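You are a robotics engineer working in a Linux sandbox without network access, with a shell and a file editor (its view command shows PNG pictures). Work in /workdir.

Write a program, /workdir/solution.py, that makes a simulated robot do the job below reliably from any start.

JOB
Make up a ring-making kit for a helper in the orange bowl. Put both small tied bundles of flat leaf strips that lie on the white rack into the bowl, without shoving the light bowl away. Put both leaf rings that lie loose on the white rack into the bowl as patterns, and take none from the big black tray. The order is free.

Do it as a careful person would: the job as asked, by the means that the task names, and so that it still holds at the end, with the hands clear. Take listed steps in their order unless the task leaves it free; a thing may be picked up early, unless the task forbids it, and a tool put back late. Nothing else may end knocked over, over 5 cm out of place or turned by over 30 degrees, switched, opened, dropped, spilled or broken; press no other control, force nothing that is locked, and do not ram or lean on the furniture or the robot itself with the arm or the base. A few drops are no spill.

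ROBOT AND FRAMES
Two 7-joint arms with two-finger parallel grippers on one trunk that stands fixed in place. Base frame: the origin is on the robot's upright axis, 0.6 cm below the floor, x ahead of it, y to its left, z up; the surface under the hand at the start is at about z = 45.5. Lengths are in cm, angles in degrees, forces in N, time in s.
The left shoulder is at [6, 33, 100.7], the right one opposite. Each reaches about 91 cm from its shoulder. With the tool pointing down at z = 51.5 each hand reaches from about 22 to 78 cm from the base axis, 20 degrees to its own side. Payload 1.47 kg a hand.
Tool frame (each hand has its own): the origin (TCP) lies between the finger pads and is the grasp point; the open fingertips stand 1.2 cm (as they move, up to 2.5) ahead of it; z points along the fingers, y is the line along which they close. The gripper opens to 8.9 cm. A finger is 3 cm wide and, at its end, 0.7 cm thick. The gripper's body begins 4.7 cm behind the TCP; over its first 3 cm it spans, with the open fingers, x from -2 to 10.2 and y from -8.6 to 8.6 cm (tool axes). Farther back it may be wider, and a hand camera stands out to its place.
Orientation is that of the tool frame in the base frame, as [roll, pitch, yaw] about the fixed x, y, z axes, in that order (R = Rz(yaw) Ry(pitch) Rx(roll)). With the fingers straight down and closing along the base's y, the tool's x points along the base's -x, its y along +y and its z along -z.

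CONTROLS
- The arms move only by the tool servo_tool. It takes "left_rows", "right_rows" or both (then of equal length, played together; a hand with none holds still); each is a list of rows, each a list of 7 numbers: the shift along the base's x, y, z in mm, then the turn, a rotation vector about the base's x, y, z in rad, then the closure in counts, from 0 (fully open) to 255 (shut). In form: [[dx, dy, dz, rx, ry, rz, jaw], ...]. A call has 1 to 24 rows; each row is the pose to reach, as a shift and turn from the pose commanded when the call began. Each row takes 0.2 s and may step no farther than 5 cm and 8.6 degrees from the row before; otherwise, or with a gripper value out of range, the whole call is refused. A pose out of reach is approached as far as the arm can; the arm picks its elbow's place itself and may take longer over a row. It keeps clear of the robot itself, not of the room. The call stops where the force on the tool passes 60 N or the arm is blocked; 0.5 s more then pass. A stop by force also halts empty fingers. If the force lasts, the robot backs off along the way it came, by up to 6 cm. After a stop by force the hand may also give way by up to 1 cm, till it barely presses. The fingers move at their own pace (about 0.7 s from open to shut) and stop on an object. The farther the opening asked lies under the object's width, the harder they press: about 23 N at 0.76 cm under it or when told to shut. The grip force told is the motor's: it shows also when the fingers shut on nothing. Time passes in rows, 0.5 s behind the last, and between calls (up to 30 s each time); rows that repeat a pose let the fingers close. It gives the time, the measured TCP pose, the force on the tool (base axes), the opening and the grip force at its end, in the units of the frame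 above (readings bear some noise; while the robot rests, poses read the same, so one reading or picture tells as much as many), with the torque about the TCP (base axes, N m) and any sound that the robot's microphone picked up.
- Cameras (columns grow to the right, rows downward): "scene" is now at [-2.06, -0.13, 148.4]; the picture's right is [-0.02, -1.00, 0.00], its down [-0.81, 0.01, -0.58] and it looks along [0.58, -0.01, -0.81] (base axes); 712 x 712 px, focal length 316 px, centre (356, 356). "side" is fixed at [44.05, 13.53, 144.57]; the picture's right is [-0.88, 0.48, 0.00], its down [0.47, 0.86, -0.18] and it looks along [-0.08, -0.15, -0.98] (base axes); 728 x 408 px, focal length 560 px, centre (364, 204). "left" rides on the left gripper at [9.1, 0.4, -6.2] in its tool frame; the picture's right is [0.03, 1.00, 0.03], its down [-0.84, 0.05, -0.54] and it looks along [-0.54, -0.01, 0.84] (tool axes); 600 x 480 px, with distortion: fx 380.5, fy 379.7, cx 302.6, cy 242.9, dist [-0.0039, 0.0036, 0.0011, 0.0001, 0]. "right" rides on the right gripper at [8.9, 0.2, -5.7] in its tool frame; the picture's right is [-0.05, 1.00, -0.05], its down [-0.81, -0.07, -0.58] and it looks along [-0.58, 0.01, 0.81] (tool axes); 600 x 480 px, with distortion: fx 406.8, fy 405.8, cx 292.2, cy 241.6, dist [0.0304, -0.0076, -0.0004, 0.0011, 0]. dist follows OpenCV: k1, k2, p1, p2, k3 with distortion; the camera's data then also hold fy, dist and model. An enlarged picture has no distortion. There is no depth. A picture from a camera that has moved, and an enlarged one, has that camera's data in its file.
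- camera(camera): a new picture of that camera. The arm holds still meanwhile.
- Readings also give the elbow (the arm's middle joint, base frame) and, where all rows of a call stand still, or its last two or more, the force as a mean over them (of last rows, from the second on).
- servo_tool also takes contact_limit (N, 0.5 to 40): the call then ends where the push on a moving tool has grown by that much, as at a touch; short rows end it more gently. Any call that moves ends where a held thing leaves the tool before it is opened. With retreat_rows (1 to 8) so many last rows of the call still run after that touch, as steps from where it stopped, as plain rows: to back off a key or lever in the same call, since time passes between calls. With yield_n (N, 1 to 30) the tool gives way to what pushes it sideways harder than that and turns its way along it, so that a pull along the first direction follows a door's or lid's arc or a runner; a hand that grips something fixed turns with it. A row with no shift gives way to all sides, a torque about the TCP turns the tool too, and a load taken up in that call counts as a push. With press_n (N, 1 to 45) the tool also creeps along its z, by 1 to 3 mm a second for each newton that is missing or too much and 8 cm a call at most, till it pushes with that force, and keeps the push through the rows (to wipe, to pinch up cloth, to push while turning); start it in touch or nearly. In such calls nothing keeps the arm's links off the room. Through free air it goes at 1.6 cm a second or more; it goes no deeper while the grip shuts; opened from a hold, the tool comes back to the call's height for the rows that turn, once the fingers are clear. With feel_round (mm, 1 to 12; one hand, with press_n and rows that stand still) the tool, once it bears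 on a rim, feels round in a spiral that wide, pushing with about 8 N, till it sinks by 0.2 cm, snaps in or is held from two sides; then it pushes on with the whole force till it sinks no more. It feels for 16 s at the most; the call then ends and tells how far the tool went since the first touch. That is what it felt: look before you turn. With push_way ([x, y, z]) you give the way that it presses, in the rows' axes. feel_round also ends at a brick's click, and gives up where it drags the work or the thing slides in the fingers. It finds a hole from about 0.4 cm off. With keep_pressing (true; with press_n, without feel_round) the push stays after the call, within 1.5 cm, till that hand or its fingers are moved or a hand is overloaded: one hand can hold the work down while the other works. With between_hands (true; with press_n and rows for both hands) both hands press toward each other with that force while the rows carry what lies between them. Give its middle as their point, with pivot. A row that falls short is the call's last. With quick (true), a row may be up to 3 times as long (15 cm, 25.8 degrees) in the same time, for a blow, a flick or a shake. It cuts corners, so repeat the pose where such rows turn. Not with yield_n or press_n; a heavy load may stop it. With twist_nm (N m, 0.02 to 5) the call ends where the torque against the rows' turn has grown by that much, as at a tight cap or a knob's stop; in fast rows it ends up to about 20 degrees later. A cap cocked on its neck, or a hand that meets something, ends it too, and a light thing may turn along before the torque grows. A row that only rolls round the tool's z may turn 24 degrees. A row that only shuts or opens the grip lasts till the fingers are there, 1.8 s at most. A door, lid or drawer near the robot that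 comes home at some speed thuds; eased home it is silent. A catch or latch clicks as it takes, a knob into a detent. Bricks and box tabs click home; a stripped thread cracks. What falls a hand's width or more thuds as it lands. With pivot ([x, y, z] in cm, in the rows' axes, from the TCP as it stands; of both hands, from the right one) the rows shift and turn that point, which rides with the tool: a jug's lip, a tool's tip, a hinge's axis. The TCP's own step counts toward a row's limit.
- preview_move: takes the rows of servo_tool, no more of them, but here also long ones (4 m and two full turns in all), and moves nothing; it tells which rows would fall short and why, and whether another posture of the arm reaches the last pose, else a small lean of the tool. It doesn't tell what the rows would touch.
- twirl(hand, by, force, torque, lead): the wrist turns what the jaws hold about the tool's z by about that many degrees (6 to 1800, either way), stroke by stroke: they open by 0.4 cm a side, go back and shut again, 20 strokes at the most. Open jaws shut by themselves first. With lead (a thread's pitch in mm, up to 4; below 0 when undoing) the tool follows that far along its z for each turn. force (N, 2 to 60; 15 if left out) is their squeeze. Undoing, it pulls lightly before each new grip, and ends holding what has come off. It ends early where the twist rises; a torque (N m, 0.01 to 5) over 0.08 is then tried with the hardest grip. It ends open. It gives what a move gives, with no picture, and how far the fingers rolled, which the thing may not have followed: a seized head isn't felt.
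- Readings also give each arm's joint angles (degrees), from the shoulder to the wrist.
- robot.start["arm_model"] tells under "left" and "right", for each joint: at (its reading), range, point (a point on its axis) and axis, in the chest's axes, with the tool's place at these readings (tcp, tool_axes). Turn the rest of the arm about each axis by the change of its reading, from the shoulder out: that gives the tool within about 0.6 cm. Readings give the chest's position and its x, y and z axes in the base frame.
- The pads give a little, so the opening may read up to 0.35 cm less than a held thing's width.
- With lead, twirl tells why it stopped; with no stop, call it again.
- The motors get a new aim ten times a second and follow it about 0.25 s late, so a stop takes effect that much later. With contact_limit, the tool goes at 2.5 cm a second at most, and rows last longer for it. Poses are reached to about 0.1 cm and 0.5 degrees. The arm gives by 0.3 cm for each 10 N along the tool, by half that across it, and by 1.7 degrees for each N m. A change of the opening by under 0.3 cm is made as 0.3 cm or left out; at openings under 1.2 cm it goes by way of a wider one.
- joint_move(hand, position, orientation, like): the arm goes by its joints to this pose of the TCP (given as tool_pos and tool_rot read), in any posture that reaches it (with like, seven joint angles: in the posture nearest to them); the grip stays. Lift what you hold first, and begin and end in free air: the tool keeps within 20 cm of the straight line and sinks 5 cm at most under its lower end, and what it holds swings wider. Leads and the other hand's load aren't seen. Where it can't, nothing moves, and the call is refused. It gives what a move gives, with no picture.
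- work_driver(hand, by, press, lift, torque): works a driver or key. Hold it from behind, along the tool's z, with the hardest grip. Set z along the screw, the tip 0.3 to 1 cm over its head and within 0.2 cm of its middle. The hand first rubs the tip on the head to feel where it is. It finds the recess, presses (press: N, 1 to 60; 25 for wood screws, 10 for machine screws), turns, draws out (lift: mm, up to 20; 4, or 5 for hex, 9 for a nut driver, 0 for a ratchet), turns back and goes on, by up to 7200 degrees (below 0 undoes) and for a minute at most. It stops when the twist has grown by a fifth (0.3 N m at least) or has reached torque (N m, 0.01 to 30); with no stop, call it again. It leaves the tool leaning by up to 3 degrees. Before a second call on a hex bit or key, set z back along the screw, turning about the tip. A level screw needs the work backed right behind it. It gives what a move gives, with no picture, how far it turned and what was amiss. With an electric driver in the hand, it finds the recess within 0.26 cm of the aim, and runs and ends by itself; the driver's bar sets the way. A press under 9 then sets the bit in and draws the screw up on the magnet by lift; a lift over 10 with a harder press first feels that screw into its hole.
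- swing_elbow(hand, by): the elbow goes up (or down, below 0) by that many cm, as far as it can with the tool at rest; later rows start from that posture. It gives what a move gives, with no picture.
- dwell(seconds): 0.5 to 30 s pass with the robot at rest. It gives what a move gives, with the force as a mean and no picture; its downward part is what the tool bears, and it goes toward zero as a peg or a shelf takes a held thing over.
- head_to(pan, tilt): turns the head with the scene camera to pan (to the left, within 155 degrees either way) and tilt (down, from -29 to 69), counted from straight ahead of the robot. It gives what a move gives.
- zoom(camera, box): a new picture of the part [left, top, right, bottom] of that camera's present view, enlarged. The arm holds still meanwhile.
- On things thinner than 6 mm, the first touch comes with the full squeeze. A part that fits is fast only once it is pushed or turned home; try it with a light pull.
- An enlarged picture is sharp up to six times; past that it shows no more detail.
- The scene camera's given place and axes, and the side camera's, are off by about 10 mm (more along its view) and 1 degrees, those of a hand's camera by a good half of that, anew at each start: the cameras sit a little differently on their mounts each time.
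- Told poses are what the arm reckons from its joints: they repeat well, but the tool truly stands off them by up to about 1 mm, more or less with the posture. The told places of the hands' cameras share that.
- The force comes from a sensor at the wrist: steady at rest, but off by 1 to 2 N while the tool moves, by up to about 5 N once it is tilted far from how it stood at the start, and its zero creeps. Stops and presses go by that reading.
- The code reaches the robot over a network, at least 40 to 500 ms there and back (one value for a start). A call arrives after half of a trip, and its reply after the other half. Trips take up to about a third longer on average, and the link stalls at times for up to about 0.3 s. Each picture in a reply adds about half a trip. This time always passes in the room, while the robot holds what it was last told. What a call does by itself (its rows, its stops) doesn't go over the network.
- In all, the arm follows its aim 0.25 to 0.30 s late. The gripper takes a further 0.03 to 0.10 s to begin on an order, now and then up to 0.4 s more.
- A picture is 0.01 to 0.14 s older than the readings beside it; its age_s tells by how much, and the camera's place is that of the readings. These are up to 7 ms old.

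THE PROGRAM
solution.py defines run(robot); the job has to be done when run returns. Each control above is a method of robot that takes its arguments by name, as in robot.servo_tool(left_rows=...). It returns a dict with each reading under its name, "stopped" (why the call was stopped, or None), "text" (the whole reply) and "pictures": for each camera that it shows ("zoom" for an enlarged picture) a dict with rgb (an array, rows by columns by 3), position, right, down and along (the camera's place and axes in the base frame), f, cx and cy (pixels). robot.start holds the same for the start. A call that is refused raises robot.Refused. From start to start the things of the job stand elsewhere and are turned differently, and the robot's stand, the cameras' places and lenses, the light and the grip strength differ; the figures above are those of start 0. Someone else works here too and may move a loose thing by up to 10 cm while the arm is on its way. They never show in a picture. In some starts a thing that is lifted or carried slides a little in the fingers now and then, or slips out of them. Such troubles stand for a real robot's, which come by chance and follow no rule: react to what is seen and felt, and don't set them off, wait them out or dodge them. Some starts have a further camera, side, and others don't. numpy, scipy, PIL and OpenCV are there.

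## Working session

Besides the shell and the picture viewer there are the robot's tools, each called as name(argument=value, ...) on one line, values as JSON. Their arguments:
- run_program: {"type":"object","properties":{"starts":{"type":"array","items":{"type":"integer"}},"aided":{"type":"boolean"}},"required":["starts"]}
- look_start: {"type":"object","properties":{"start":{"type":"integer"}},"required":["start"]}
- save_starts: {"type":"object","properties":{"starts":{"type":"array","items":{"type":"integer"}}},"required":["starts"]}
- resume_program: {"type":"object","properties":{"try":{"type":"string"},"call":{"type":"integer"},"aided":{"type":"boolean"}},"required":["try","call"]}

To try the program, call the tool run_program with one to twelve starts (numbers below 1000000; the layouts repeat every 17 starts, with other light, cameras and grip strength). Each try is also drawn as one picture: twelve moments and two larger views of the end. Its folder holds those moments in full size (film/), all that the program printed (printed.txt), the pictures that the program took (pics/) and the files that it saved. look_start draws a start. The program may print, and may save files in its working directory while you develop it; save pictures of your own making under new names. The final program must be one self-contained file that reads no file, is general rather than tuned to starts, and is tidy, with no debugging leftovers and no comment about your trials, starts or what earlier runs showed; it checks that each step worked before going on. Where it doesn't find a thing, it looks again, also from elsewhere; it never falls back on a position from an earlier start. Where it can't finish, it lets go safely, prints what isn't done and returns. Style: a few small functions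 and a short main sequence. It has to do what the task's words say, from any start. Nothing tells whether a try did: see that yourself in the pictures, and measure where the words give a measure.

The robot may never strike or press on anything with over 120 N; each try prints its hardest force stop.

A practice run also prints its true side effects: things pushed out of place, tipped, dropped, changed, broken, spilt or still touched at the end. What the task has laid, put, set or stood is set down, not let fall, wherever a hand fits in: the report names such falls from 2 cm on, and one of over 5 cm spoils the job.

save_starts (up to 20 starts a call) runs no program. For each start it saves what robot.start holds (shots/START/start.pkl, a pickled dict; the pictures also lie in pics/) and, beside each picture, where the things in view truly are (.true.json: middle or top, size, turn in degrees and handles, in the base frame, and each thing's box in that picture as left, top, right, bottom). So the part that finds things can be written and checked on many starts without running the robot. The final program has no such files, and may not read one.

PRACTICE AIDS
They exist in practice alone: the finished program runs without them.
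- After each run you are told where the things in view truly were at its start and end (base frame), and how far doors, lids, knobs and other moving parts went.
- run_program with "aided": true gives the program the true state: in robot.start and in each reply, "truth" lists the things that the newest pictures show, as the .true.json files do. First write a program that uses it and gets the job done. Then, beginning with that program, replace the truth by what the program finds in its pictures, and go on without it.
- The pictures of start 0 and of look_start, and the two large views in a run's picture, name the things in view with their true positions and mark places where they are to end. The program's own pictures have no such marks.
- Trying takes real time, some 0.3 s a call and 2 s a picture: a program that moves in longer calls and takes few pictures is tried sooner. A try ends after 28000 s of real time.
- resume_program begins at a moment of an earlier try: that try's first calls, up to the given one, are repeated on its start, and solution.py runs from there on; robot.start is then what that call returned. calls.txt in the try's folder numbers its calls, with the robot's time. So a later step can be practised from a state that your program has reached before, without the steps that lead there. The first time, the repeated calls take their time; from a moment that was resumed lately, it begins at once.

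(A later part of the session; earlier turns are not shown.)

```bash
cd /workdir; wc dev/main.py; sed -n 1,420p dev/main.py
```

```text
 1092  6422 54400 dev/main.py
"""Put the two loose leaf rings and the two tied strip bundles into the orange bowl.

Lengths are in cm and angles in degrees, in the base frame. A tool pose is
[x, y, z, heading, roll, pitch]: heading is where the hand's camera stands out to,
roll tilts the closing line, and pitch swings the fingers toward the heading.
"""
import contextlib
import copy
import itertools
from dataclasses import dataclass, replace

import cv2
import numpy as np
from scipy import ndimage
from scipy.optimize import least_squares, minimize
from scipy.spatial.transform import Rotation

UP = np.array([0.0, 0.0, 1.0])
FULL_OPENING = 8.89
EASY_POSTURE = [-18, 0, 0, 140, 0, 40, -118]
HOVER = 6.5  # how far before a grip the hand takes its last look
CAMERA_ON_TOOL, CAMERA_AIM = np.array([9.0, 0.0, -6.0]), 24.0  # aimed a little beside the fingers
SURVEY_HEIGHT = 39.0
# Camera place and aim, from the bowl toward the rack's back and toward the tray, and the wrist's twist.
SURVEY = [((3, -6), (2, -7), 80), ((-2, 0), (0, -2), 130), ((-2, 11), (0, 8), 95), ((0, 23), (2, 20), 60),
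          ((6, 33), (7, 24), 110), ((12, 22), (12, 20), 135), ((12, 7), (12, 4), 100), ((17, -2), (17, 1), 75),
          ((22, 10), (26, 13), 55), ((25, 21), (30, 19), 45), ((22, 33), (27, 23), 70)]
# Length, width and height of the things, for a bowl of 10 cm radius.
SIZES = {"ring": np.array([4.0, 4.0, 3.35]), "bundle": np.array([16.8, 3.65, 2.65])}
SHAPES = {"ring": np.array([(np.cos(a), np.sin(a), z) for a in np.arange(18) * np.pi / 9 for z in (-1, 1)]),
          "bundle": np.array(list(itertools.product(np.linspace(-1, 1, 25), (-1, 0, 1), (-1, 1))))}
# The bowl's inside: radii as shares of the rim's radius, and heights as shares of the rim's height.
BOWL_PROFILE = (0.39, 0.53, 0.68, 0.74, 0.96), (0.115, 0.185, 0.28, 0.345, 1.0)
GRIP = {"ring": 0.8, "bundle": 0.5}  # the opening to ask for, as a share of the width; rings are soft
HOPELESS = 40  # the cost from which on a pose is not tried
WANTED, PATIENCE = 2, 4  # things of each kind; further tries for one of them


class Trouble(Exception):
    """A step did not work out."""


class OutOfReach(Trouble):
    """This hand finds no way to a thing."""


# ---------------------------------------------------------------- geometry

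def unit(degrees):
    return np.array([np.cos(np.radians(degrees)), np.sin(np.radians(degrees)), 0.0])


def bearing(vector):
    return np.degrees(np.arctan2(vector[..., 1], vector[..., 0]))


def wrap(degrees):
    return (degrees + 180) % 360 - 180


def turn(angles):
    return Rotation.from_euler("ZXY", np.asarray(angles) * [1, 1, -1], degrees=True).as_matrix()


def angles_of(turns):
    return Rotation.from_matrix(turns).as_euler("ZXY", degrees=True) * [1, 1, -1]


def tool_axes(pose):
    return turn(pose[..., 3:]) * [1, -1, -1]


def tip_lead(opening):
    """How far the fingertips stand ahead of the TCP."""
    return np.interp(opening, [0, 2, 3.7, 5.4, 6.8, 8.9], [2.45, 2.5, 2.4, 2.2, 1.9, 1.2])


def lattice(*axes):
    return np.stack(np.meshgrid(*axes, indexing="ij"), -1).reshape(-1, len(axes))


# ---------------------------------------------------------------- pictures

class View:
    """A picture without lens distortion, with the pose of its camera."""

    def __init__(self, picture):
        self.lens = np.array([[picture["f"], 0, picture["cx"]],
                              [0, picture.get("fy", picture["f"]), picture["cy"]], [0, 0, 1.0]])
        distortion = np.array(picture.get("dist", np.zeros(5)), float)
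        rgb = np.ascontiguousarray(picture["rgb"], np.uint8)
        self.rgb = cv2.undistort(rgb, self.lens, distortion)
        self.valid = cv2.undistort(np.full(rgb.shape[:2], 255, np.uint8), self.lens, distortion) // 255
        self.told_eye = np.array(picture["position"], float)
        self.told_turn = Rotation.from_matrix(np.array([picture[k] for k in ("right", "down", "along")]).T)
        self.remount(np.zeros(6))

    def remount(self, error):
        self.eye = self.told_eye + self.told_turn.apply(error[:3])
        self.axes = (self.told_turn * Rotation.from_rotvec(error[3:], degrees=True)).as_matrix()

    def mask_fingers(self, pose, opening):
        for side in (-1, 1):
            corners = [[x, side * (opening / 2 + y), tip_lead(opening) - back] for x in (-1.8, 1.8)
                       for y, back in ((-0.4, -0.4), (1.2, -0.4), (1.9, 3.5), (4, 5), (-0.4, 5))]
            pixels = self.project(pose[:3] + corners @ tool_axes(pose).T)
            cv2.fillConvexPoly(self.valid, cv2.convexHull(pixels.astype(np.int32)), 0)

    def white(self):
        """The colour cast, from the palest pixels."""
        pixels = self.rgb[self.rgb.max(2) < 250].astype(float)
        pale = np.median(pixels[pixels.min(1) >= np.percentile(pixels.min(1), 92)], 0) + 1
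        return pale / pale.mean()

    def classify(self, white):
        rgb = cv2.GaussianBlur((self.rgb / white).astype(np.float32), (0, 0), 0.9)
        red, green, blue = cv2.split(rgb)
        hue, saturation, value = cv2.split(cv2.cvtColor(rgb, cv2.COLOR_RGB2HSV))
        self.greenness = (green - 0.75 * red - 0.25 * blue) / (green + 15)
        self.redness = red - green
        self.orange = (hue > 12) & (hue < 52) & (saturation > 0.55) & (value > 55)
        self.light = np.log(rgb.mean(2) + 20)
        self.layers = np.dstack([np.clip(self.greenness, 0, 0.13), self.valid])

    def discount_bowl(self, bowl):
        """Inside the rim, where the light turns leaves brown, count what is not orange as leaf."""
        rim = bowl.top + SHAPES["ring"] * [bowl.radius - 0.4, bowl.radius - 0.4, 0]
        inside = filled(self.project(rim), self.valid.shape) > 0
        if np.sum(inside & self.orange) > 100:
            share = self.redness[inside] / np.median(self.redness[inside & self.orange])
            self.layers[inside, 0] = np.clip(0.2 * (0.7 - share), 0, 0.11)

    def project(self, points):
        pixels = (points - self.eye) @ self.axes @ self.lens.T
        return pixels[..., :2] / np.maximum(pixels[..., 2:], 0.3)

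    def rays(self, pixels):
        rays = np.c_[pixels, np.ones(len(pixels))] @ np.linalg.inv(self.lens).T @ self.axes.T
        return rays / np.linalg.norm(rays, axis=1, keepdims=True)

    def on_level(self, pixels, z):
        rays = self.rays(pixels)
        return self.eye + rays * ((z - self.eye[2]) / np.minimum(rays[:, 2], -0.05))[:, None]

    def level_map(self, z):
        """The homography from x, y at height z to pixels."""
        return self.lens @ self.axes.T @ np.c_[np.eye(3)[:, :2], z * UP - self.eye]


def sample(image, pixels):
    return cv2.remap(np.asarray(image, np.float32), pixels.astype(np.float32), None, cv2.INTER_LINEAR)


def filled(pixels, shape):
    """A mask of the convex hull of some pixels."""
    return cv2.fillConvexPoly(np.zeros(shape, np.uint8), cv2.convexHull((16 * pixels).astype(np.int32)), 1, shift=4)


def blend(views, images, points):
    """The mean of the views' images at a grid of points."""
    total = count = 0
    for view, image in zip(views, images):
        pixels = view.project(points)
        seen = sample(view.valid, pixels)
        total, count = total + seen * sample(image, pixels), count + seen
    return total / np.maximum(count, min(len(views), 1.5))


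def level_grid(centre, reach, cell, heading=0.0):
    """Points round a centre; the first index runs along the heading, the second to its left."""
    steps = np.arange(-round(reach / cell), round(reach / cell) + 1) * cell
    return centre + steps[:, None, None] * unit(heading) + steps[None, :, None] * unit(heading + 90)


def mount_error(views):
    """The shift and turn of a hand's camera that make its pictures agree with one another."""
    sift = cv2.SIFT_create(2500, contrastThreshold=0.015)
    found = [(v, *sift.detectAndCompute(cv2.cvtColor(v.rgb, cv2.COLOR_RGB2GRAY), v.valid)) for v in views]
    pairs = []
    for (a, keys_a, looks_a), (b, keys_b, looks_b) in itertools.combinations(found, 2):
        if 4 < np.linalg.norm(a.eye - b.eye) < 28 and min(len(keys_a), len(keys_b)) > 10:
            matches = [keys_a[m.queryIdx].pt + keys_b[m.trainIdx].pt
                       for m, other in cv2.BFMatcher().knnMatch(looks_a, looks_b, k=2)
                       if m.distance < 0.75 * other.distance]
            pairs.append((a, b, np.reshape(matches, (-1, 4))))

    def misses(error):
        for view in views:
            view.remount(error)
        out = [0.5 * error]
        for a, b, pixels in pairs:
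            normals = np.cross(a.rays(pixels[:, :2]), b.eye - a.eye)
            out.append(400 * np.sum(normals * b.rays(pixels[:, 2:]), 1) / np.linalg.norm(normals, axis=1))
        return np.concatenate(out)

    error = np.zeros(6)
    for scale in (8, 3, 1):
        error = least_squares(misses, error, loss="cauchy", f_scale=scale).x
    return error


# ---------------------------------------------------------------- the bowl and the workplace

@dataclass
class Bowl:
    top: np.ndarray  # the middle of the rim
    radius: float


def orange_outlines(view):
    mask = cv2.morphologyEx(view.orange.astype(np.uint8), cv2.MORPH_OPEN, np.ones((3, 3)))
    return [c[:, 0] for c in cv2.findContours(mask, cv2.RETR_EXTERNAL, cv2.CHAIN_APPROX_NONE)[0] if len(c) > 60]


def spot_bowl(view, z):
    """The roundest orange patch of a bowl's size in a head picture, put at height z."""
    best, best_fill = None, 0.65
    for outline in orange_outlines(view):
        flat = view.on_level(outline, z)[:, :2].astype(np.float32)
        centre, radius = cv2.minEnclosingCircle(flat)
        fill = cv2.contourArea(flat) / (np.pi * radius ** 2)
        if 6.5 < radius < 13 and np.hypot(*centre) < 100 and fill > best_fill:
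            best, best_fill = Bowl(np.r_[centre, z], radius), fill
    return best


def back_of(bowl, heading):
    """The direction along the tray's rim that leads away from the robot."""
    along = unit(heading + 90)
    return along if along @ bowl.top > 0 else -along


def spot_tray(view, bowl):
    """A point on the tray's near rim, and the heading across it: a long dark band
    with the pale rack before it and nothing but leaves behind it."""
    cell, reach = 0.5, 70
    grey = view.greenness < 0.05
    bright = np.percentile(sample(view.light, view.project(level_grid(bowl.top, 22, cell))), 93)
    cues = [grey & (view.light > bright - 0.5) & (view.greenness > -0.04), grey & (view.light < bright - 0.7),
            np.clip((view.greenness - 0.035) / 0.08, 0, 1)]
    across, gaps = np.arange(0, reach, cell), np.arange(14, 44, cell)

    def band(cue, start, end):
        return np.array([cue[(across >= gap + start) & (across < gap + end)].mean() for gap in gaps])

    best = (-np.inf, None, None)
    for heading in range(0, 360, 2):
        along = np.arange(-8, 36, cell)[:, None] * back_of(bowl, heading)
        pixels = view.project(bowl.top + across[:, None, None] * unit(heading) + along)
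        pale, dark, leaf = (sample(cue, pixels).mean(1) for cue in cues)
        score = band(pale, -9, -3) * band(dark, 0, 1) * np.maximum(band(leaf - 3 * pale, 2, 26), 0) ** 2
        if score.max() > best[0]:
            best = (score.max(), bowl.top + gaps[np.argmax(score)] * unit(heading), heading)
    return best[1:]


def fit_bowl(views, guess, known_size=False):
    """The rim's circle from the edges of the orange patches; None if too little of it shows."""
    edges = []
    for view in views:
        inner = cv2.erode(view.valid, np.ones((7, 7)), borderValue=0)
        patches = [o for o in orange_outlines(view) if cv2.contourArea(o) > 1500 and
                   np.linalg.norm(view.on_level(o, guess.top[2]).mean(0) - guess.top) < 18]
        if patches:
            pixels = np.concatenate(patches)
            hull = cv2.polylines(np.zeros_like(inner), [cv2.convexHull(pixels)], True, 1, 5)
            edges.append((view, pixels[(inner * hull)[pixels[:, 1], pixels[:, 0]] > 0]))
    if sum(len(pixels) for _, pixels in edges) < 80:
        return None
    start = np.r_[guess.top, guess.radius]

    def spokes(free):
        circle = np.r_[free, start[len(free):]]
        return np.concatenate([v.on_level(pixels, circle[2]) for v, pixels in edges]) - circle[:3], circle

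    def misses(free):
        lines, circle = spokes(free)
        return np.linalg.norm(lines, axis=1) - circle[3]

    free = start[:2 if known_size else 4]
    for scale in (3, 0.6, 0.15):
        free = least_squares(misses, free, loss="cauchy", f_scale=scale).x
    lines, circle = spokes(free)
    arc = 10 * len(np.unique(bearing(lines[abs(misses(free)) < 0.35]) // 10))
    return Bowl(circle[:3], circle[3]) if arc >= 100 and 7 < circle[3] < 13 else None


def rack_height(views, centre, bowl):
    """The level under the bowl's rim at which the rack's bars coincide in all views."""
    bars = [v.light - cv2.GaussianBlur(v.light, (0, 0), 10) for v in views]
    levels = bowl.top[2] - np.arange(3.5, 10, 0.08)
    return max(levels, key=lambda z: np.var(blend(views, bars, level_grid(np.r_[centre[:2], z], 12, 0.2))))


def stereo_heights(view, others, floor):
    """The height of what each pixel of the halved view shows; NaN where the others don't confirm it."""
    def halved(image):
        return cv2.resize(image.astype(np.float32), None, fx=0.5, fy=0.5, interpolation=cv2.INTER_AREA)

    def mean(image):
        return cv2.blur(image, (5, 5))

    half = np.array([[0.5, 0, -0.25], [0, 0.5, -0.25], [0, 0, 1]])
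    own = halved(view.light) - 4
    own_mean, own_spread = mean(own), mean(own * own) - mean(own) ** 2
    layers = [(other, halved(other.light) - 4, halved(other.valid)) for other in others]
    best, heights = np.full_like(own, 0.6), np.full_like(own, np.nan)
    for z in floor + SURVEY_HEIGHT - 1 / np.linspace(1 / (SURVEY_HEIGHT + 1), 1 / (SURVEY_HEIGHT - 19), 100):
        first = second = np.zeros_like(own)
        for other, *images in layers:
            warp = half @ other.level_map(z) @ np.linalg.inv(half @ view.level_map(z))
            light, seen = (cv2.warpPerspective(image, warp, own.shape[::-1], flags=cv2.INTER_LINEAR | cv2.WARP_INVERSE_MAP)
                           for image in images)
            level = mean(light)
            likeness = 2 * (mean(light * own) - level * own_mean) / (mean(light * light) - level ** 2 + own_spread + 1e-4)
            likeness *= mean(seen) > 0.99
            first, second = np.maximum(first, likeness), np.maximum(second, np.minimum(first, likeness))
        score = mean(first + second) / 2 + (0.15 if abs(z - floor) < 0.4 else 0)
        heights[score > best] = z
        best = np.maximum(best, score)
    return np.where(mean(halved(view.valid)) > 0.99, heights, np.nan)


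def point_cloud(views, floor):
    """Surface points, and for each the number of views that agree on it."""
    maps = [stereo_heights(v, sorted(views, key=lambda o: np.linalg.norm(o.eye - v.eye))[1:6], floor) for v in views]
    points = np.concatenate([v.on_level(np.argwhere(np.isfinite(m))[:, ::-1] * 2 + 0.5, m[np.isfinite(m)])
                             for v, m in zip(views, maps)])
    votes = sum(abs(ndimage.map_coordinates(m, v.project(points).T[::-1] / 2 - 0.25, order=0) - points[:, 2]) < 0.45
                for v, m in zip(views, maps))
    return points[votes >= 2], votes[votes >= 2]


def fit_tray(points, floor, rim, heading):
    """Refine the tray's near rim: the longest level line of points near the rough one.
    Gives a point on its outer top edge and the heading across it."""
    near = points[(abs((points - rim) @ unit(heading)) < 7) & (abs(points[:, 2] - floor - 8.5) < 3.5)] - rim
    best = (0, None, None)
    for angle in heading + np.arange(-10, 10.1, 0.5):
        cells = np.c_[near @ unit(angle), near[:, 2] + rim[2] - floor, near @ unit(angle + 90)]
        counts, (across, high, _) = np.histogramdd(cells, (np.arange(-7, 7, 0.25), np.arange(5, 12, 0.25), np.arange(-40, 40, 1.5)))
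        length = np.minimum(ndimage.uniform_filter(counts, (3, 3, 1)), 0.5).sum(2)
        i, j = np.unravel_index(np.argmax(length), length.shape)
        if length[i, j] > best[0]:
            best = (length[i, j], angle, cells[(abs(cells[:, 0] - across[i]) < 1.5) & (abs(cells[:, 1] - high[j] - 0.12) < 0.5)])
    length, angle, cells = best
    if length < 5:
        raise Trouble("the tray's rim is not in the pictures")
    edge = rim + unit(angle) * (np.median(cells[:, 0]) - 0.9)
    return np.r_[edge[:2], floor + np.median(cells[:, 1])], angle


class Site:
    """The workplace as measured: the rack's height, the bowl, the tray's rim, the room round them, the things."""
    CELL, REACH, TALL = 0.5, 60, 19.0

    def __init__(self, views, bowl, rim, heading):
        self.bowl = fit_bowl(views, bowl)
        if self.bowl is None:
            raise Trouble("the bowl is not in the hand's pictures")
        self.floor = rack_height(views, rim - 12 * unit(heading) + 10 * back_of(bowl, heading), self.bowl)
        points, votes = point_cloud(views, self.floor)
        self.rim, self.heading = fit_tray(points[votes >= 3], self.floor, rim, heading)
        self.back = back_of(self.bowl, self.heading)
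        self.centre = np.r_[(self.rim - 15 * unit(self.heading) + 15 * self.back)[:2], self.floor]
        self.grid = level_grid(self.centre, self.REACH, self.CELL)
        self.room = self.CELL * ndimage.distance_transform_edt(~self.map_tall(points, votes))
        self.things = []
        self.update(views)

    def map_tall(self, points, votes):
        """Where the crate, the plants and the wall stand; what wasn't seen to be low counts as tall."""
        low, high = np.zeros((2, *self.grid.shape[:2]), bool)
        at_bowl = self.from_bowl(points) < self.bowl.radius + 2
        raised = points[:, 2] > np.where(at_bowl, self.bowl.top[2] + 1.5, self.floor + 4.2)
        low[self.cells(points[~raised & (votes >= 3)])] = high[self.cells(points[raised])] = True
        known = (((self.grid - self.bowl.top) @ self.back < -self.bowl.radius) | (self.past_rim(self.grid) > -2)
                 | self.over_bowl(self.grid))
        patches, count = ndimage.label(ndimage.binary_dilation(high) & ~known)
        support = np.bincount(patches[self.cells(points[raised & (votes >= 3)])], minlength=count + 1)
        dbg("support", np.sort(support[1:])[::-1][:14]) #DBG
        unseen = ~(ndimage.binary_closing(low, iterations=2) | known | (self.past_rim(self.grid) > -12))
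        tall = ndimage.binary_opening(unseen, iterations=5) | (support[patches] >= 110) & (patches > 0)
        return ndimage.binary_closing(np.pad(tall, 6, "edge"), iterations=6)[6:-6, 6:-6] & ~known

    def follow_bowl(self, views):
        """Find the bowl anew, with what it holds; False if the views show too little of it."""
        bowl = fit_bowl(views, self.bowl, known_size=True)
        dbg("bowl now", bowl and bowl.top.round(2)) #DBG
        if bowl:
            for thing in self.things:
                thing.centre = thing.centre + (bowl.top - self.bowl.top) * self.over_bowl(thing.centre)
            for view in views:
                view.discount_bowl(bowl)
            self.bowl = bowl
        return bowl is not None

    def update(self, views):
        """Find all things anew. Those that were put into the bowl and are hidden there still count."""
        if not self.follow_bowl(views):
            raise Trouble("the bowl is no longer in sight")
        known, self.things = {kind: self.in_bowl(kind) for kind in SIZES}, []
        found = find_things(views, self)
        for kind in SIZES:
            seen = [thing for thing in found if thing.kind == kind]
            inside = [thing for thing in seen if self.contains(thing)]
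            if len(inside) <= len(known[kind]):
                seen = known[kind] + [thing for thing in seen if thing not in inside]
            self.things += seen[:WANTED]

    def contains(self, thing):
        return self.from_bowl(thing.centre) < self.bowl.radius - thing.size[0] / 4

    def in_bowl(self, kind):
        return [thing for thing in self.things if thing.kind == kind and self.contains(thing)]

    def missing(self):
        return [kind for kind in SIZES for _ in range(WANTED - len(self.in_bowl(kind)))]

    def without(self, thing):
```

```bash
cd /workdir; sed -n 420,780p dev/main.py
```

```text
    def without(self, thing):
        site = copy.copy(self)
        site.things = [other for other in self.things if other is not thing]
        return site

    def cells(self, points):
        index = np.rint((points[..., :2] - self.grid[0, 0, :2]) / self.CELL).astype(int)
        return tuple(np.moveaxis(np.clip(index, 0, len(self.grid) - 1), -1, 0))

    def past_rim(self, points):
        return (points - self.rim) @ unit(self.heading)

    def from_bowl(self, points):
        return np.linalg.norm((points - self.bowl.top)[..., :2], axis=-1)

    def over_bowl(self, points):
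        return self.from_bowl(points) < self.bowl.radius

    def bowl_inside(self, points):
        return self.floor + (self.bowl.top[2] - self.floor) * np.interp(self.from_bowl(points) / self.bowl.radius, *BOWL_PROFILE)

    def in_sight(self, view, point):
        """Whether a point lies in a view with neither the tray nor the bowl's wall before it."""
        def at_height(z):
            return point + (view.eye - point) * (z - point[2]) / (view.eye[2] - point[2])

        return (sample(view.valid, view.project(point[None, None]))[0, 0] > 0.5
                and self.past_rim(at_height(self.rim[2])) < -0.2
                and self.over_bowl(at_height(self.bowl.top[2])) == self.over_bowl(point))

    def clearance(self, poses, shape):
        """For each pose, how near points that ride with the tool come to anything."""
        points = poses[:, None, :3] + shape @ tool_axes(poses).transpose(0, 2, 1)
        past, z = self.past_rim(points), points[..., 2]
        return np.min([np.maximum(-past, z - self.rim[2] - np.clip(0.35 * past, 0, 4.5)),
                       np.maximum(self.from_bowl(points) - self.bowl.radius, z - self.bowl_inside(points)),
                       np.maximum(self.room[self.cells(points)], z - self.floor - self.TALL) - 0.5,
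                       *(thing.distance(points) + 0.6 for thing in self.things)], axis=(0, 2))


# ---------------------------------------------------------------- rings and bundles

@dataclass(eq=False)
class Thing:
    kind: str
    centre: np.ndarray
    angles: np.ndarray  # heading, roll and pitch; a ring on its side has a roll of 90
    size: np.ndarray
    score: float = 0.0

    def points(self):
        return self.centre + (SHAPES[self.kind] * self.size / 2) @ turn(self.angles).T

    def distance(self, points):
        local = (points - self.centre) @ turn(self.angles)
        if self.kind == "ring":
            local[..., 0] = np.hypot(local[..., 0], local[..., 1])
        return np.max(abs(local) - self.size / 2, -1)

    def top_under(self, points):
        """The height of its upper face under some points; 0 beside it."""
        normal = turn(self.angles * [1, 0, 1])[:, 2]
        middle = points - np.outer((points - self.centre) @ normal / normal[2], UP)
        return (middle[:, 2] + self.size[2] / 2) * (self.distance(middle) < 0.3)

    def resting(self, site, others=()):
        """The thing let down on the rack, or on the bowl and what is in it."""
        points, ground = self.points(), site.floor
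        if site.over_bowl(self.centre):
            ground = np.max([site.bowl_inside(points), *(other.top_under(points) for other in others)], 0)
        return replace(self, centre=self.centre + UP * np.max(ground - points[:, 2]))


def likeness(views, site, thing):
    """How well a thing's silhouette matches the leaf colour in the views; 1 at best."""
    points, total, weight = thing.points(), 0, 0
    neighbours = [other.points() for other in site.things if other.distance(points).min() < 4]
    for view in views:
        pixels = view.project(points)
        zoom = 9 * np.linalg.norm(thing.centre - view.eye) / view.lens[0, 0]
        shift = 10 - zoom * pixels.min(0)
        outline = zoom * pixels + shift
        leaf, seen = cv2.split(cv2.warpAffine(view.layers, np.c_[zoom * np.eye(2), shift],
                                              np.minimum(outline.max(0) + 11, 400).astype(int)))
        shape = filled(outline, leaf.shape)
        window = cv2.blur(shape.astype(np.float32), (17, 17)) > 0.03
        for other in neighbours:
            window &= shape >= filled(zoom * view.project(other) + shift, leaf.shape)
        if thing.kind == "ring" and not site.over_bowl(thing.centre):
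            shape -= cv2.erode(filled(outline[::2], leaf.shape) & filled(outline[1::2], leaf.shape), None)
        used = window & (seen > 0.99)
        if used.sum() > 200:
            spread = np.cov(cv2.GaussianBlur(shape.astype(np.float32), (0, 0), 1.1)[used], leaf[used])
            share = used.sum() / window.sum()
            total += share * spread[0, 1] / np.sqrt((spread[0, 0] + 1e-3) * (spread[1, 1] + 1e-4))
            weight += share
    return total / max(weight, 0.5 * min(len(views), 3))


def tie_clarity(views, bundle):
    """How clearly a string crosses the middle of a bundle's upper face; 1 at best."""
    top = bundle.centre + bundle.size / 2 * UP
    face = blend(views, [v.greenness for v in views], level_grid(top, 3, 0.05, bundle.angles[0])[:, 44:77:4])
    dip = ndimage.maximum_filter(ndimage.grey_closing(face, (21, 1)) - face, (7, 1))
    return min(ndimage.gaussian_filter1d(np.median(dip, 1), 3)[20:-20].max() / 0.055, 1)


def settle(views, site, thing, propped=False):
    """Shift and turn a thing till it fits the views; one that may be propped up can rise and slope too."""
    def changed(step):
        x, y, spin, rise, slope = np.r_[step, 0, 0][:5]
        return replace(thing, centre=thing.centre + [x, y, rise],
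                       angles=thing.angles + np.array([spin, 0, slope]) * 100 / thing.size[0])

    free = 5 if propped else 3
    fit = minimize(lambda step: -likeness(views, site, changed(step)), np.zeros(free), method="Nelder-Mead",
                   options={"initial_simplex": 0.2 * free * (np.eye(free + 1, free) - 0.2),
                            "xatol": 0.05, "fatol": 0.003, "maxfev": 10 * free ** 2})
    fitted = changed(fit.x)
    return replace(fitted, score=-fit.fun * (tie_clarity(views, fitted) if thing.kind == "bundle" else 1))


def stances(kind, size):
    """A thing in all its headings, for each way that it can lie, and how much doubt that way deserves."""
    def turned(roll, step):
        return [Thing(kind, np.zeros(3), np.array([heading, roll, 0.0]), size) for heading in range(0, 180, step)]

    return [(turned(0, 180), 0), (turned(90, 30), 0.08)] if kind == "ring" else [(turned(0, 6), 0)]


def rough_places(views, site, shapes):
    """Where on the open rack and in the bowl the footprint of one of the shapes matches the leaf colour."""
    cell, model = 0.25, shapes[0]
    grid = level_grid(site.centre + 0.6 * model.size * UP, 42, cell)
    grid[site.over_bowl(grid), 2] = replace(model, centre=site.bowl.top).resting(site).centre[2]
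    leaf = blend(views, [view.layers[..., 0] for view in views], grid) * (site.past_rim(grid) < 2)
    open_rack = (site.past_rim(grid) < 0.5) & (site.room[site.cells(grid)] > 0)
    scores = []
    for shape in shapes:
        beyond = shape.distance(level_grid(np.zeros(3), model.size[0] / 2 + 2, cell))
        wall = (beyond < 0.2) & ((beyond > -0.5) | (len(shapes) > 1))
        air = ~wall & (beyond < 1.5) & (abs(beyond) > 0.9)
        scores.append(cv2.filter2D(leaf, -1, wall / wall.sum() - air / air.sum()) * open_rack)
    best, which = np.max(scores, 0), np.argmax(scores, 0)
    peaks = map(tuple, np.argwhere((best == ndimage.maximum_filter(best, 13)) & (best > 0.02)))
    return [replace(shapes[which[at]], centre=grid[at]).resting(site)
            for at in sorted(peaks, key=lambda at: -best[at])[:12 if model.kind == "ring" else 4]]


def find_things(views, site):
    """The bundles and rings on the open rack and in the bowl, the surest of each kind first."""
    def apart(thing):
        return all(other.distance(thing.centre) > 0.8 for other in found)

    found = []
    for kind in ("bundle", "ring"):
        fitted = []
        for shapes, doubt in stances(kind, SIZES[kind] * site.bowl.radius / 10):
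            for guess in filter(apart, rough_places(views, site, shapes)):
                clear = [view for view in views if site.in_sight(view, guess.centre)]
                if len(clear) >= 2:
                    thing = settle(clear, site, guess)
                    fitted.append(replace(thing, score=thing.score - doubt))
                    if kind == "bundle" and thing.score < 0.75:
                        thing = settle(clear, site, replace(thing, centre=thing.centre + UP), propped=True)
                        fitted.append(replace(thing, score=thing.score - 0.05))
        for thing in sorted(fitted, key=lambda t: -t.score):
            if thing.score > 0.56 and apart(thing):
                found.append(thing)
            elif thing.score > 0.45 and apart(thing): dbg("   (weak", thing.kind, thing.centre.round(1), thing.angles.round(), round(thing.score, 2), ")") #DBG
    return found


# ---------------------------------------------------------------- the arms

def hand_shape(opening):
    """Points on the outside of the fingers, the gripper's body and its camera, in the tool frame."""
    def chain(*points):
        return np.concatenate([np.linspace(a, b, 5) for a, b in zip(points, points[1:])])

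    lead, half = tip_lead(opening), opening / 2
    knuckle = np.array([0.8, 5.6 + 0.36 * opening, -3.8 - 0.38 * opening])
    side = chain((1.5, half, lead), (1.5, half + 0.7, lead), (1.5, half + 1.3, lead - 2), (1.5, half + 1.3, lead - 4.3),
                 knuckle, knuckle - 3 * UP, (3.8, 4.4, -15), (5, 5, -26))
    camera = chain((-5.7, 1.7, -8.5), (-2.4, 1.7, -4.7), (11, 1.7, -4.7), (11, 1.7, -10.5))
    half_hand = np.concatenate([side, side * [0, 1, 1], side * [-1, 1, 1], camera])
    return np.concatenate([half_hand, half_hand * [1, -1, 1]])


def backed_off(poses, distance):
    return poses - np.asarray(distance)[..., None] * (tool_axes(poses)[..., 2] @ np.eye(3, 6))


def raised(pose, z):
    return backed_off(pose, (pose[2] - z) / tool_axes(pose)[2, 2])


def steps(stops, length):
    """Poses in short steps along some stops, without the first."""
    legs = []
    for a, b in zip(stops, stops[1:]):
        count = max(np.linalg.norm(b[:3] - a[:3]) / length, np.linalg.norm(b[3:] - a[3:]) / 6.5, 1)
        legs.append(np.linspace(a, b, int(np.ceil(count)) + 1)[1:])
    return np.concatenate(legs)


class Arm:
    def __init__(self, robot, side):
        self.robot, self.side, self.reading = robot, side, robot.start
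        self.sign = 1 if side == "left" else -1
        self.shoulder = np.array([6.0, 33.0 * self.sign, 100.7])
        self.asked_opening, self.mount, self.white = FULL_OPENING, None, None

    def read(self, name):
        return self.reading[f"{self.side}_{name}"]

    @property
    def pose(self):
        axes = Rotation.from_euler("xyz", self.read("tool_rot"), degrees=True).as_matrix()
        return np.r_[self.read("tool_pos"), angles_of(axes * [1, -1, -1])]

    def holds(self):
        return self.read("grip_force") > 1 and self.read("opening") > 1.5

    def twist(self, poses):
        return self.sign * wrap(bearing(poses[..., :3] - self.shoulder) - poses[..., 3])

    def strain(self, poses):
        """0 for an easy pose, 1 and more where the arm is stretched or its wrist bent or twisted far."""
        along = tool_axes(poses)[..., 2]
        span = poses[..., :3] - 24.7 * along - self.shoulder
        axial, radial = np.sum(span * along, -1), np.linalg.norm(np.cross(span, along), axis=-1) - 7.6
        excess = [(np.hypot(axial, radial) - 59) / 3, (50 - np.degrees(np.arctan2(radial, axial))) / 30,
                  (abs(self.twist(poses) - 60) - 50) / 80, (abs(self.twist(poses)) - 150) / 15]
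        return np.sum(np.maximum(excess, 0) ** 2, 0)

    def unwound(self, stops):
        """The present pose and the stops, with headings that don't wind the wrist past its end."""
        stops = np.array([self.pose, *stops])
        stops[:, 3] = bearing(stops[:, :3] - self.shoulder) - self.sign * self.twist(stops)
        return stops

    def rows(self, poses):
        turns = Rotation.from_matrix(tool_axes(poses) @ tool_axes(self.pose).T).as_rotvec()
        jaw = np.clip(255 * (1 - self.asked_opening / FULL_OPENING), 0, 255)
        return {f"{self.side}_rows": np.c_[10 * (poses - self.pose)[:, :3], turns, np.full(len(poses), jaw)].tolist()}

    def can_go(self, stops):
        path = steps(self.unwound(stops), 4)
        text = self.robot.preview_move(**self.rows(path[::-(len(path) // 24 + 1)][::-1]))["text"]
        dbg("preview", text[:200]) #DBG
        return "would fall short" not in text

    def go(self, *stops, opening=None, step=4.5, **limits):
        """Move along the stops; raises Trouble where the move is cut short."""
        if opening is not None:
            self.asked_opening = opening
        path = steps(self.unwound(stops), step)
        for first in range(0, len(path), 24):
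            self.reading = self.robot.servo_tool(**self.rows(path[first:first + 24]), **limits)
            dbg_move(self, path[first:first + 24][-1]) #DBG
            if self.reading["stopped"]:
                raise Trouble(self.reading["stopped"])

    def set_fingers(self, opening):
        self.go(self.pose, self.pose, opening=opening)

    def withdraw(self, z):
        """Draw the hand back along its fingers, up to height z."""
        if self.pose[2] < z:
            self.go(raised(self.pose, z), step=2.5)

    def let_go(self, floor):
        """Lower whatever is held till it touches, open the fingers and draw back."""
        if self.holds():
            with contextlib.suppress(Trouble):
                self.go(np.r_[self.pose[:2], floor + 3, self.pose[3:]], contact_limit=3)
            self.set_fingers(self.read("opening") + 1.2)
        self.withdraw(floor + 24)

    def swing_to(self, pose):
        """Go by the joints to a pose high over the rack, into an easy posture."""
        orientation = Rotation.from_matrix(tool_axes(pose)).as_euler("xyz", degrees=True)
        try:
            self.reading = self.robot.joint_move(hand=self.side, position=pose[:3].tolist(),
                                                 orientation=orientation.tolist(), like=EASY_POSTURE)
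            dbg("  swing"); dbg_move(self, pose) #DBG
        except self.robot.Refused:
            dbg("  swing refused") #DBG
            self.go(np.r_[self.pose[:2], pose[2], self.pose[3:]], pose)

    def park(self):
        """Go aside and up, out of the head camera's view."""
        self.swing_to(np.array([42, 45 * self.sign, 85, -100 * self.sign, 0, 0.0]))

    def picture(self):
        view = View(self.robot.camera(camera=self.side)["pictures"][self.side])
        view.mask_fingers(self.pose, self.read("opening"))
        if self.mount is not None:
            view.remount(self.mount)
            view.classify(self.white)
        return view

    def look(self, eye, target, twist):
        """Take a picture of a target from a place, with about that twist of the wrist."""
        headings = bearing(eye - self.shoulder) - self.sign * np.arange(twist, 20, -5)
        along = (target - eye) / np.linalg.norm(target - eye) @ turn(np.outer(headings, [1, 0, 0]))
        poses = np.c_[np.tile(eye, (len(headings), 1)), headings, np.degrees(np.arctan2(along[:, 1], -along[:, 2])),
                      CAMERA_AIM + np.degrees(np.arcsin(along[:, 0]))]
        poses[:, :3] -= tool_axes(poses) @ CAMERA_ON_TOOL
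        self.go(poses[np.argmin(self.strain(poses) + 0.2 * np.arange(len(poses)))], opening=FULL_OPENING)
        forearm, wrist = self.read("joint angles")[4:6]
        if forearm < -40 or wrist < -10:
            self.swing_to(self.pose)
        return self.picture()

    def survey(self, outlooks):
        """Take pictures from several places; the first time, calibrate the camera on them."""
        views = [self.look(*outlook) for outlook in outlooks]
        if self.mount is None:
            self.mount, self.white = mount_error(views), np.median([view.white() for view in views], 0)
            for view in views:
                view.remount(self.mount)
                view.classify(self.white)
        return views


# ---------------------------------------------------------------- planning

def route(arm, site, goal, shape):
    """The stops of the lowest way over the rack on which the hand and its load stay clear."""
    start, end = arm.unwound([goal])
    depth = np.r_[((end - start)[:3] @ site.back) * site.back, (end - start)[3:] / 2]
    enough = min(1, site.clearance(np.array([start, end]), shape).min()) - 0.1
    for rise, via in itertools.product((0, 1.5, 3, 5, 9, 14), ((start + end) / 2, end - depth, start + depth)):
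        stops = np.array([start, via, end])
        stops[:, 2] = np.maximum(stops[:, 2], min(start[2], end[2]) + rise)
        if site.clearance(steps(stops, 1.5), shape).min() > enough:
            return [*stops, end]
    raise OutOfReach(f"the {arm.side} hand's way is barred")


def best_way(arm, site, poses, costs, hovers, shape):
    """The index of the cheapest pose that the arm can get to, and the stops up to the place over it."""
    costs = costs + arm.strain(poses) + arm.strain(hovers) / 2
    for _ in range(10):
        best = np.argmin(costs)
        if not costs[best] < HOPELESS:
            break
        dbg("plan", poses[best].round(1), "cost", costs[best].round(2), "strain", arm.strain(poses[best]).round(2), "twist", arm.twist(poses[best]).round()) #DBG
        with contextlib.suppress(OutOfReach):
            stops = route(arm, site, hovers[best], shape)
            if arm.can_go([*stops, poses[best]]):
                return best, stops
        costs += 3 * (abs(wrap(poses[:, 3] - poses[best, 3])) < 25) * (np.linalg.norm(poses[:, 4:] - poses[best, 4:], axis=1) < 8)
        costs[best] = np.inf
    raise OutOfReach("no clear way for this hand")


def crowding(clearance):
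    return np.where(clearance < 0.45, np.inf, 4 * np.maximum(1.4 - clearance, 0) ** 2)
```

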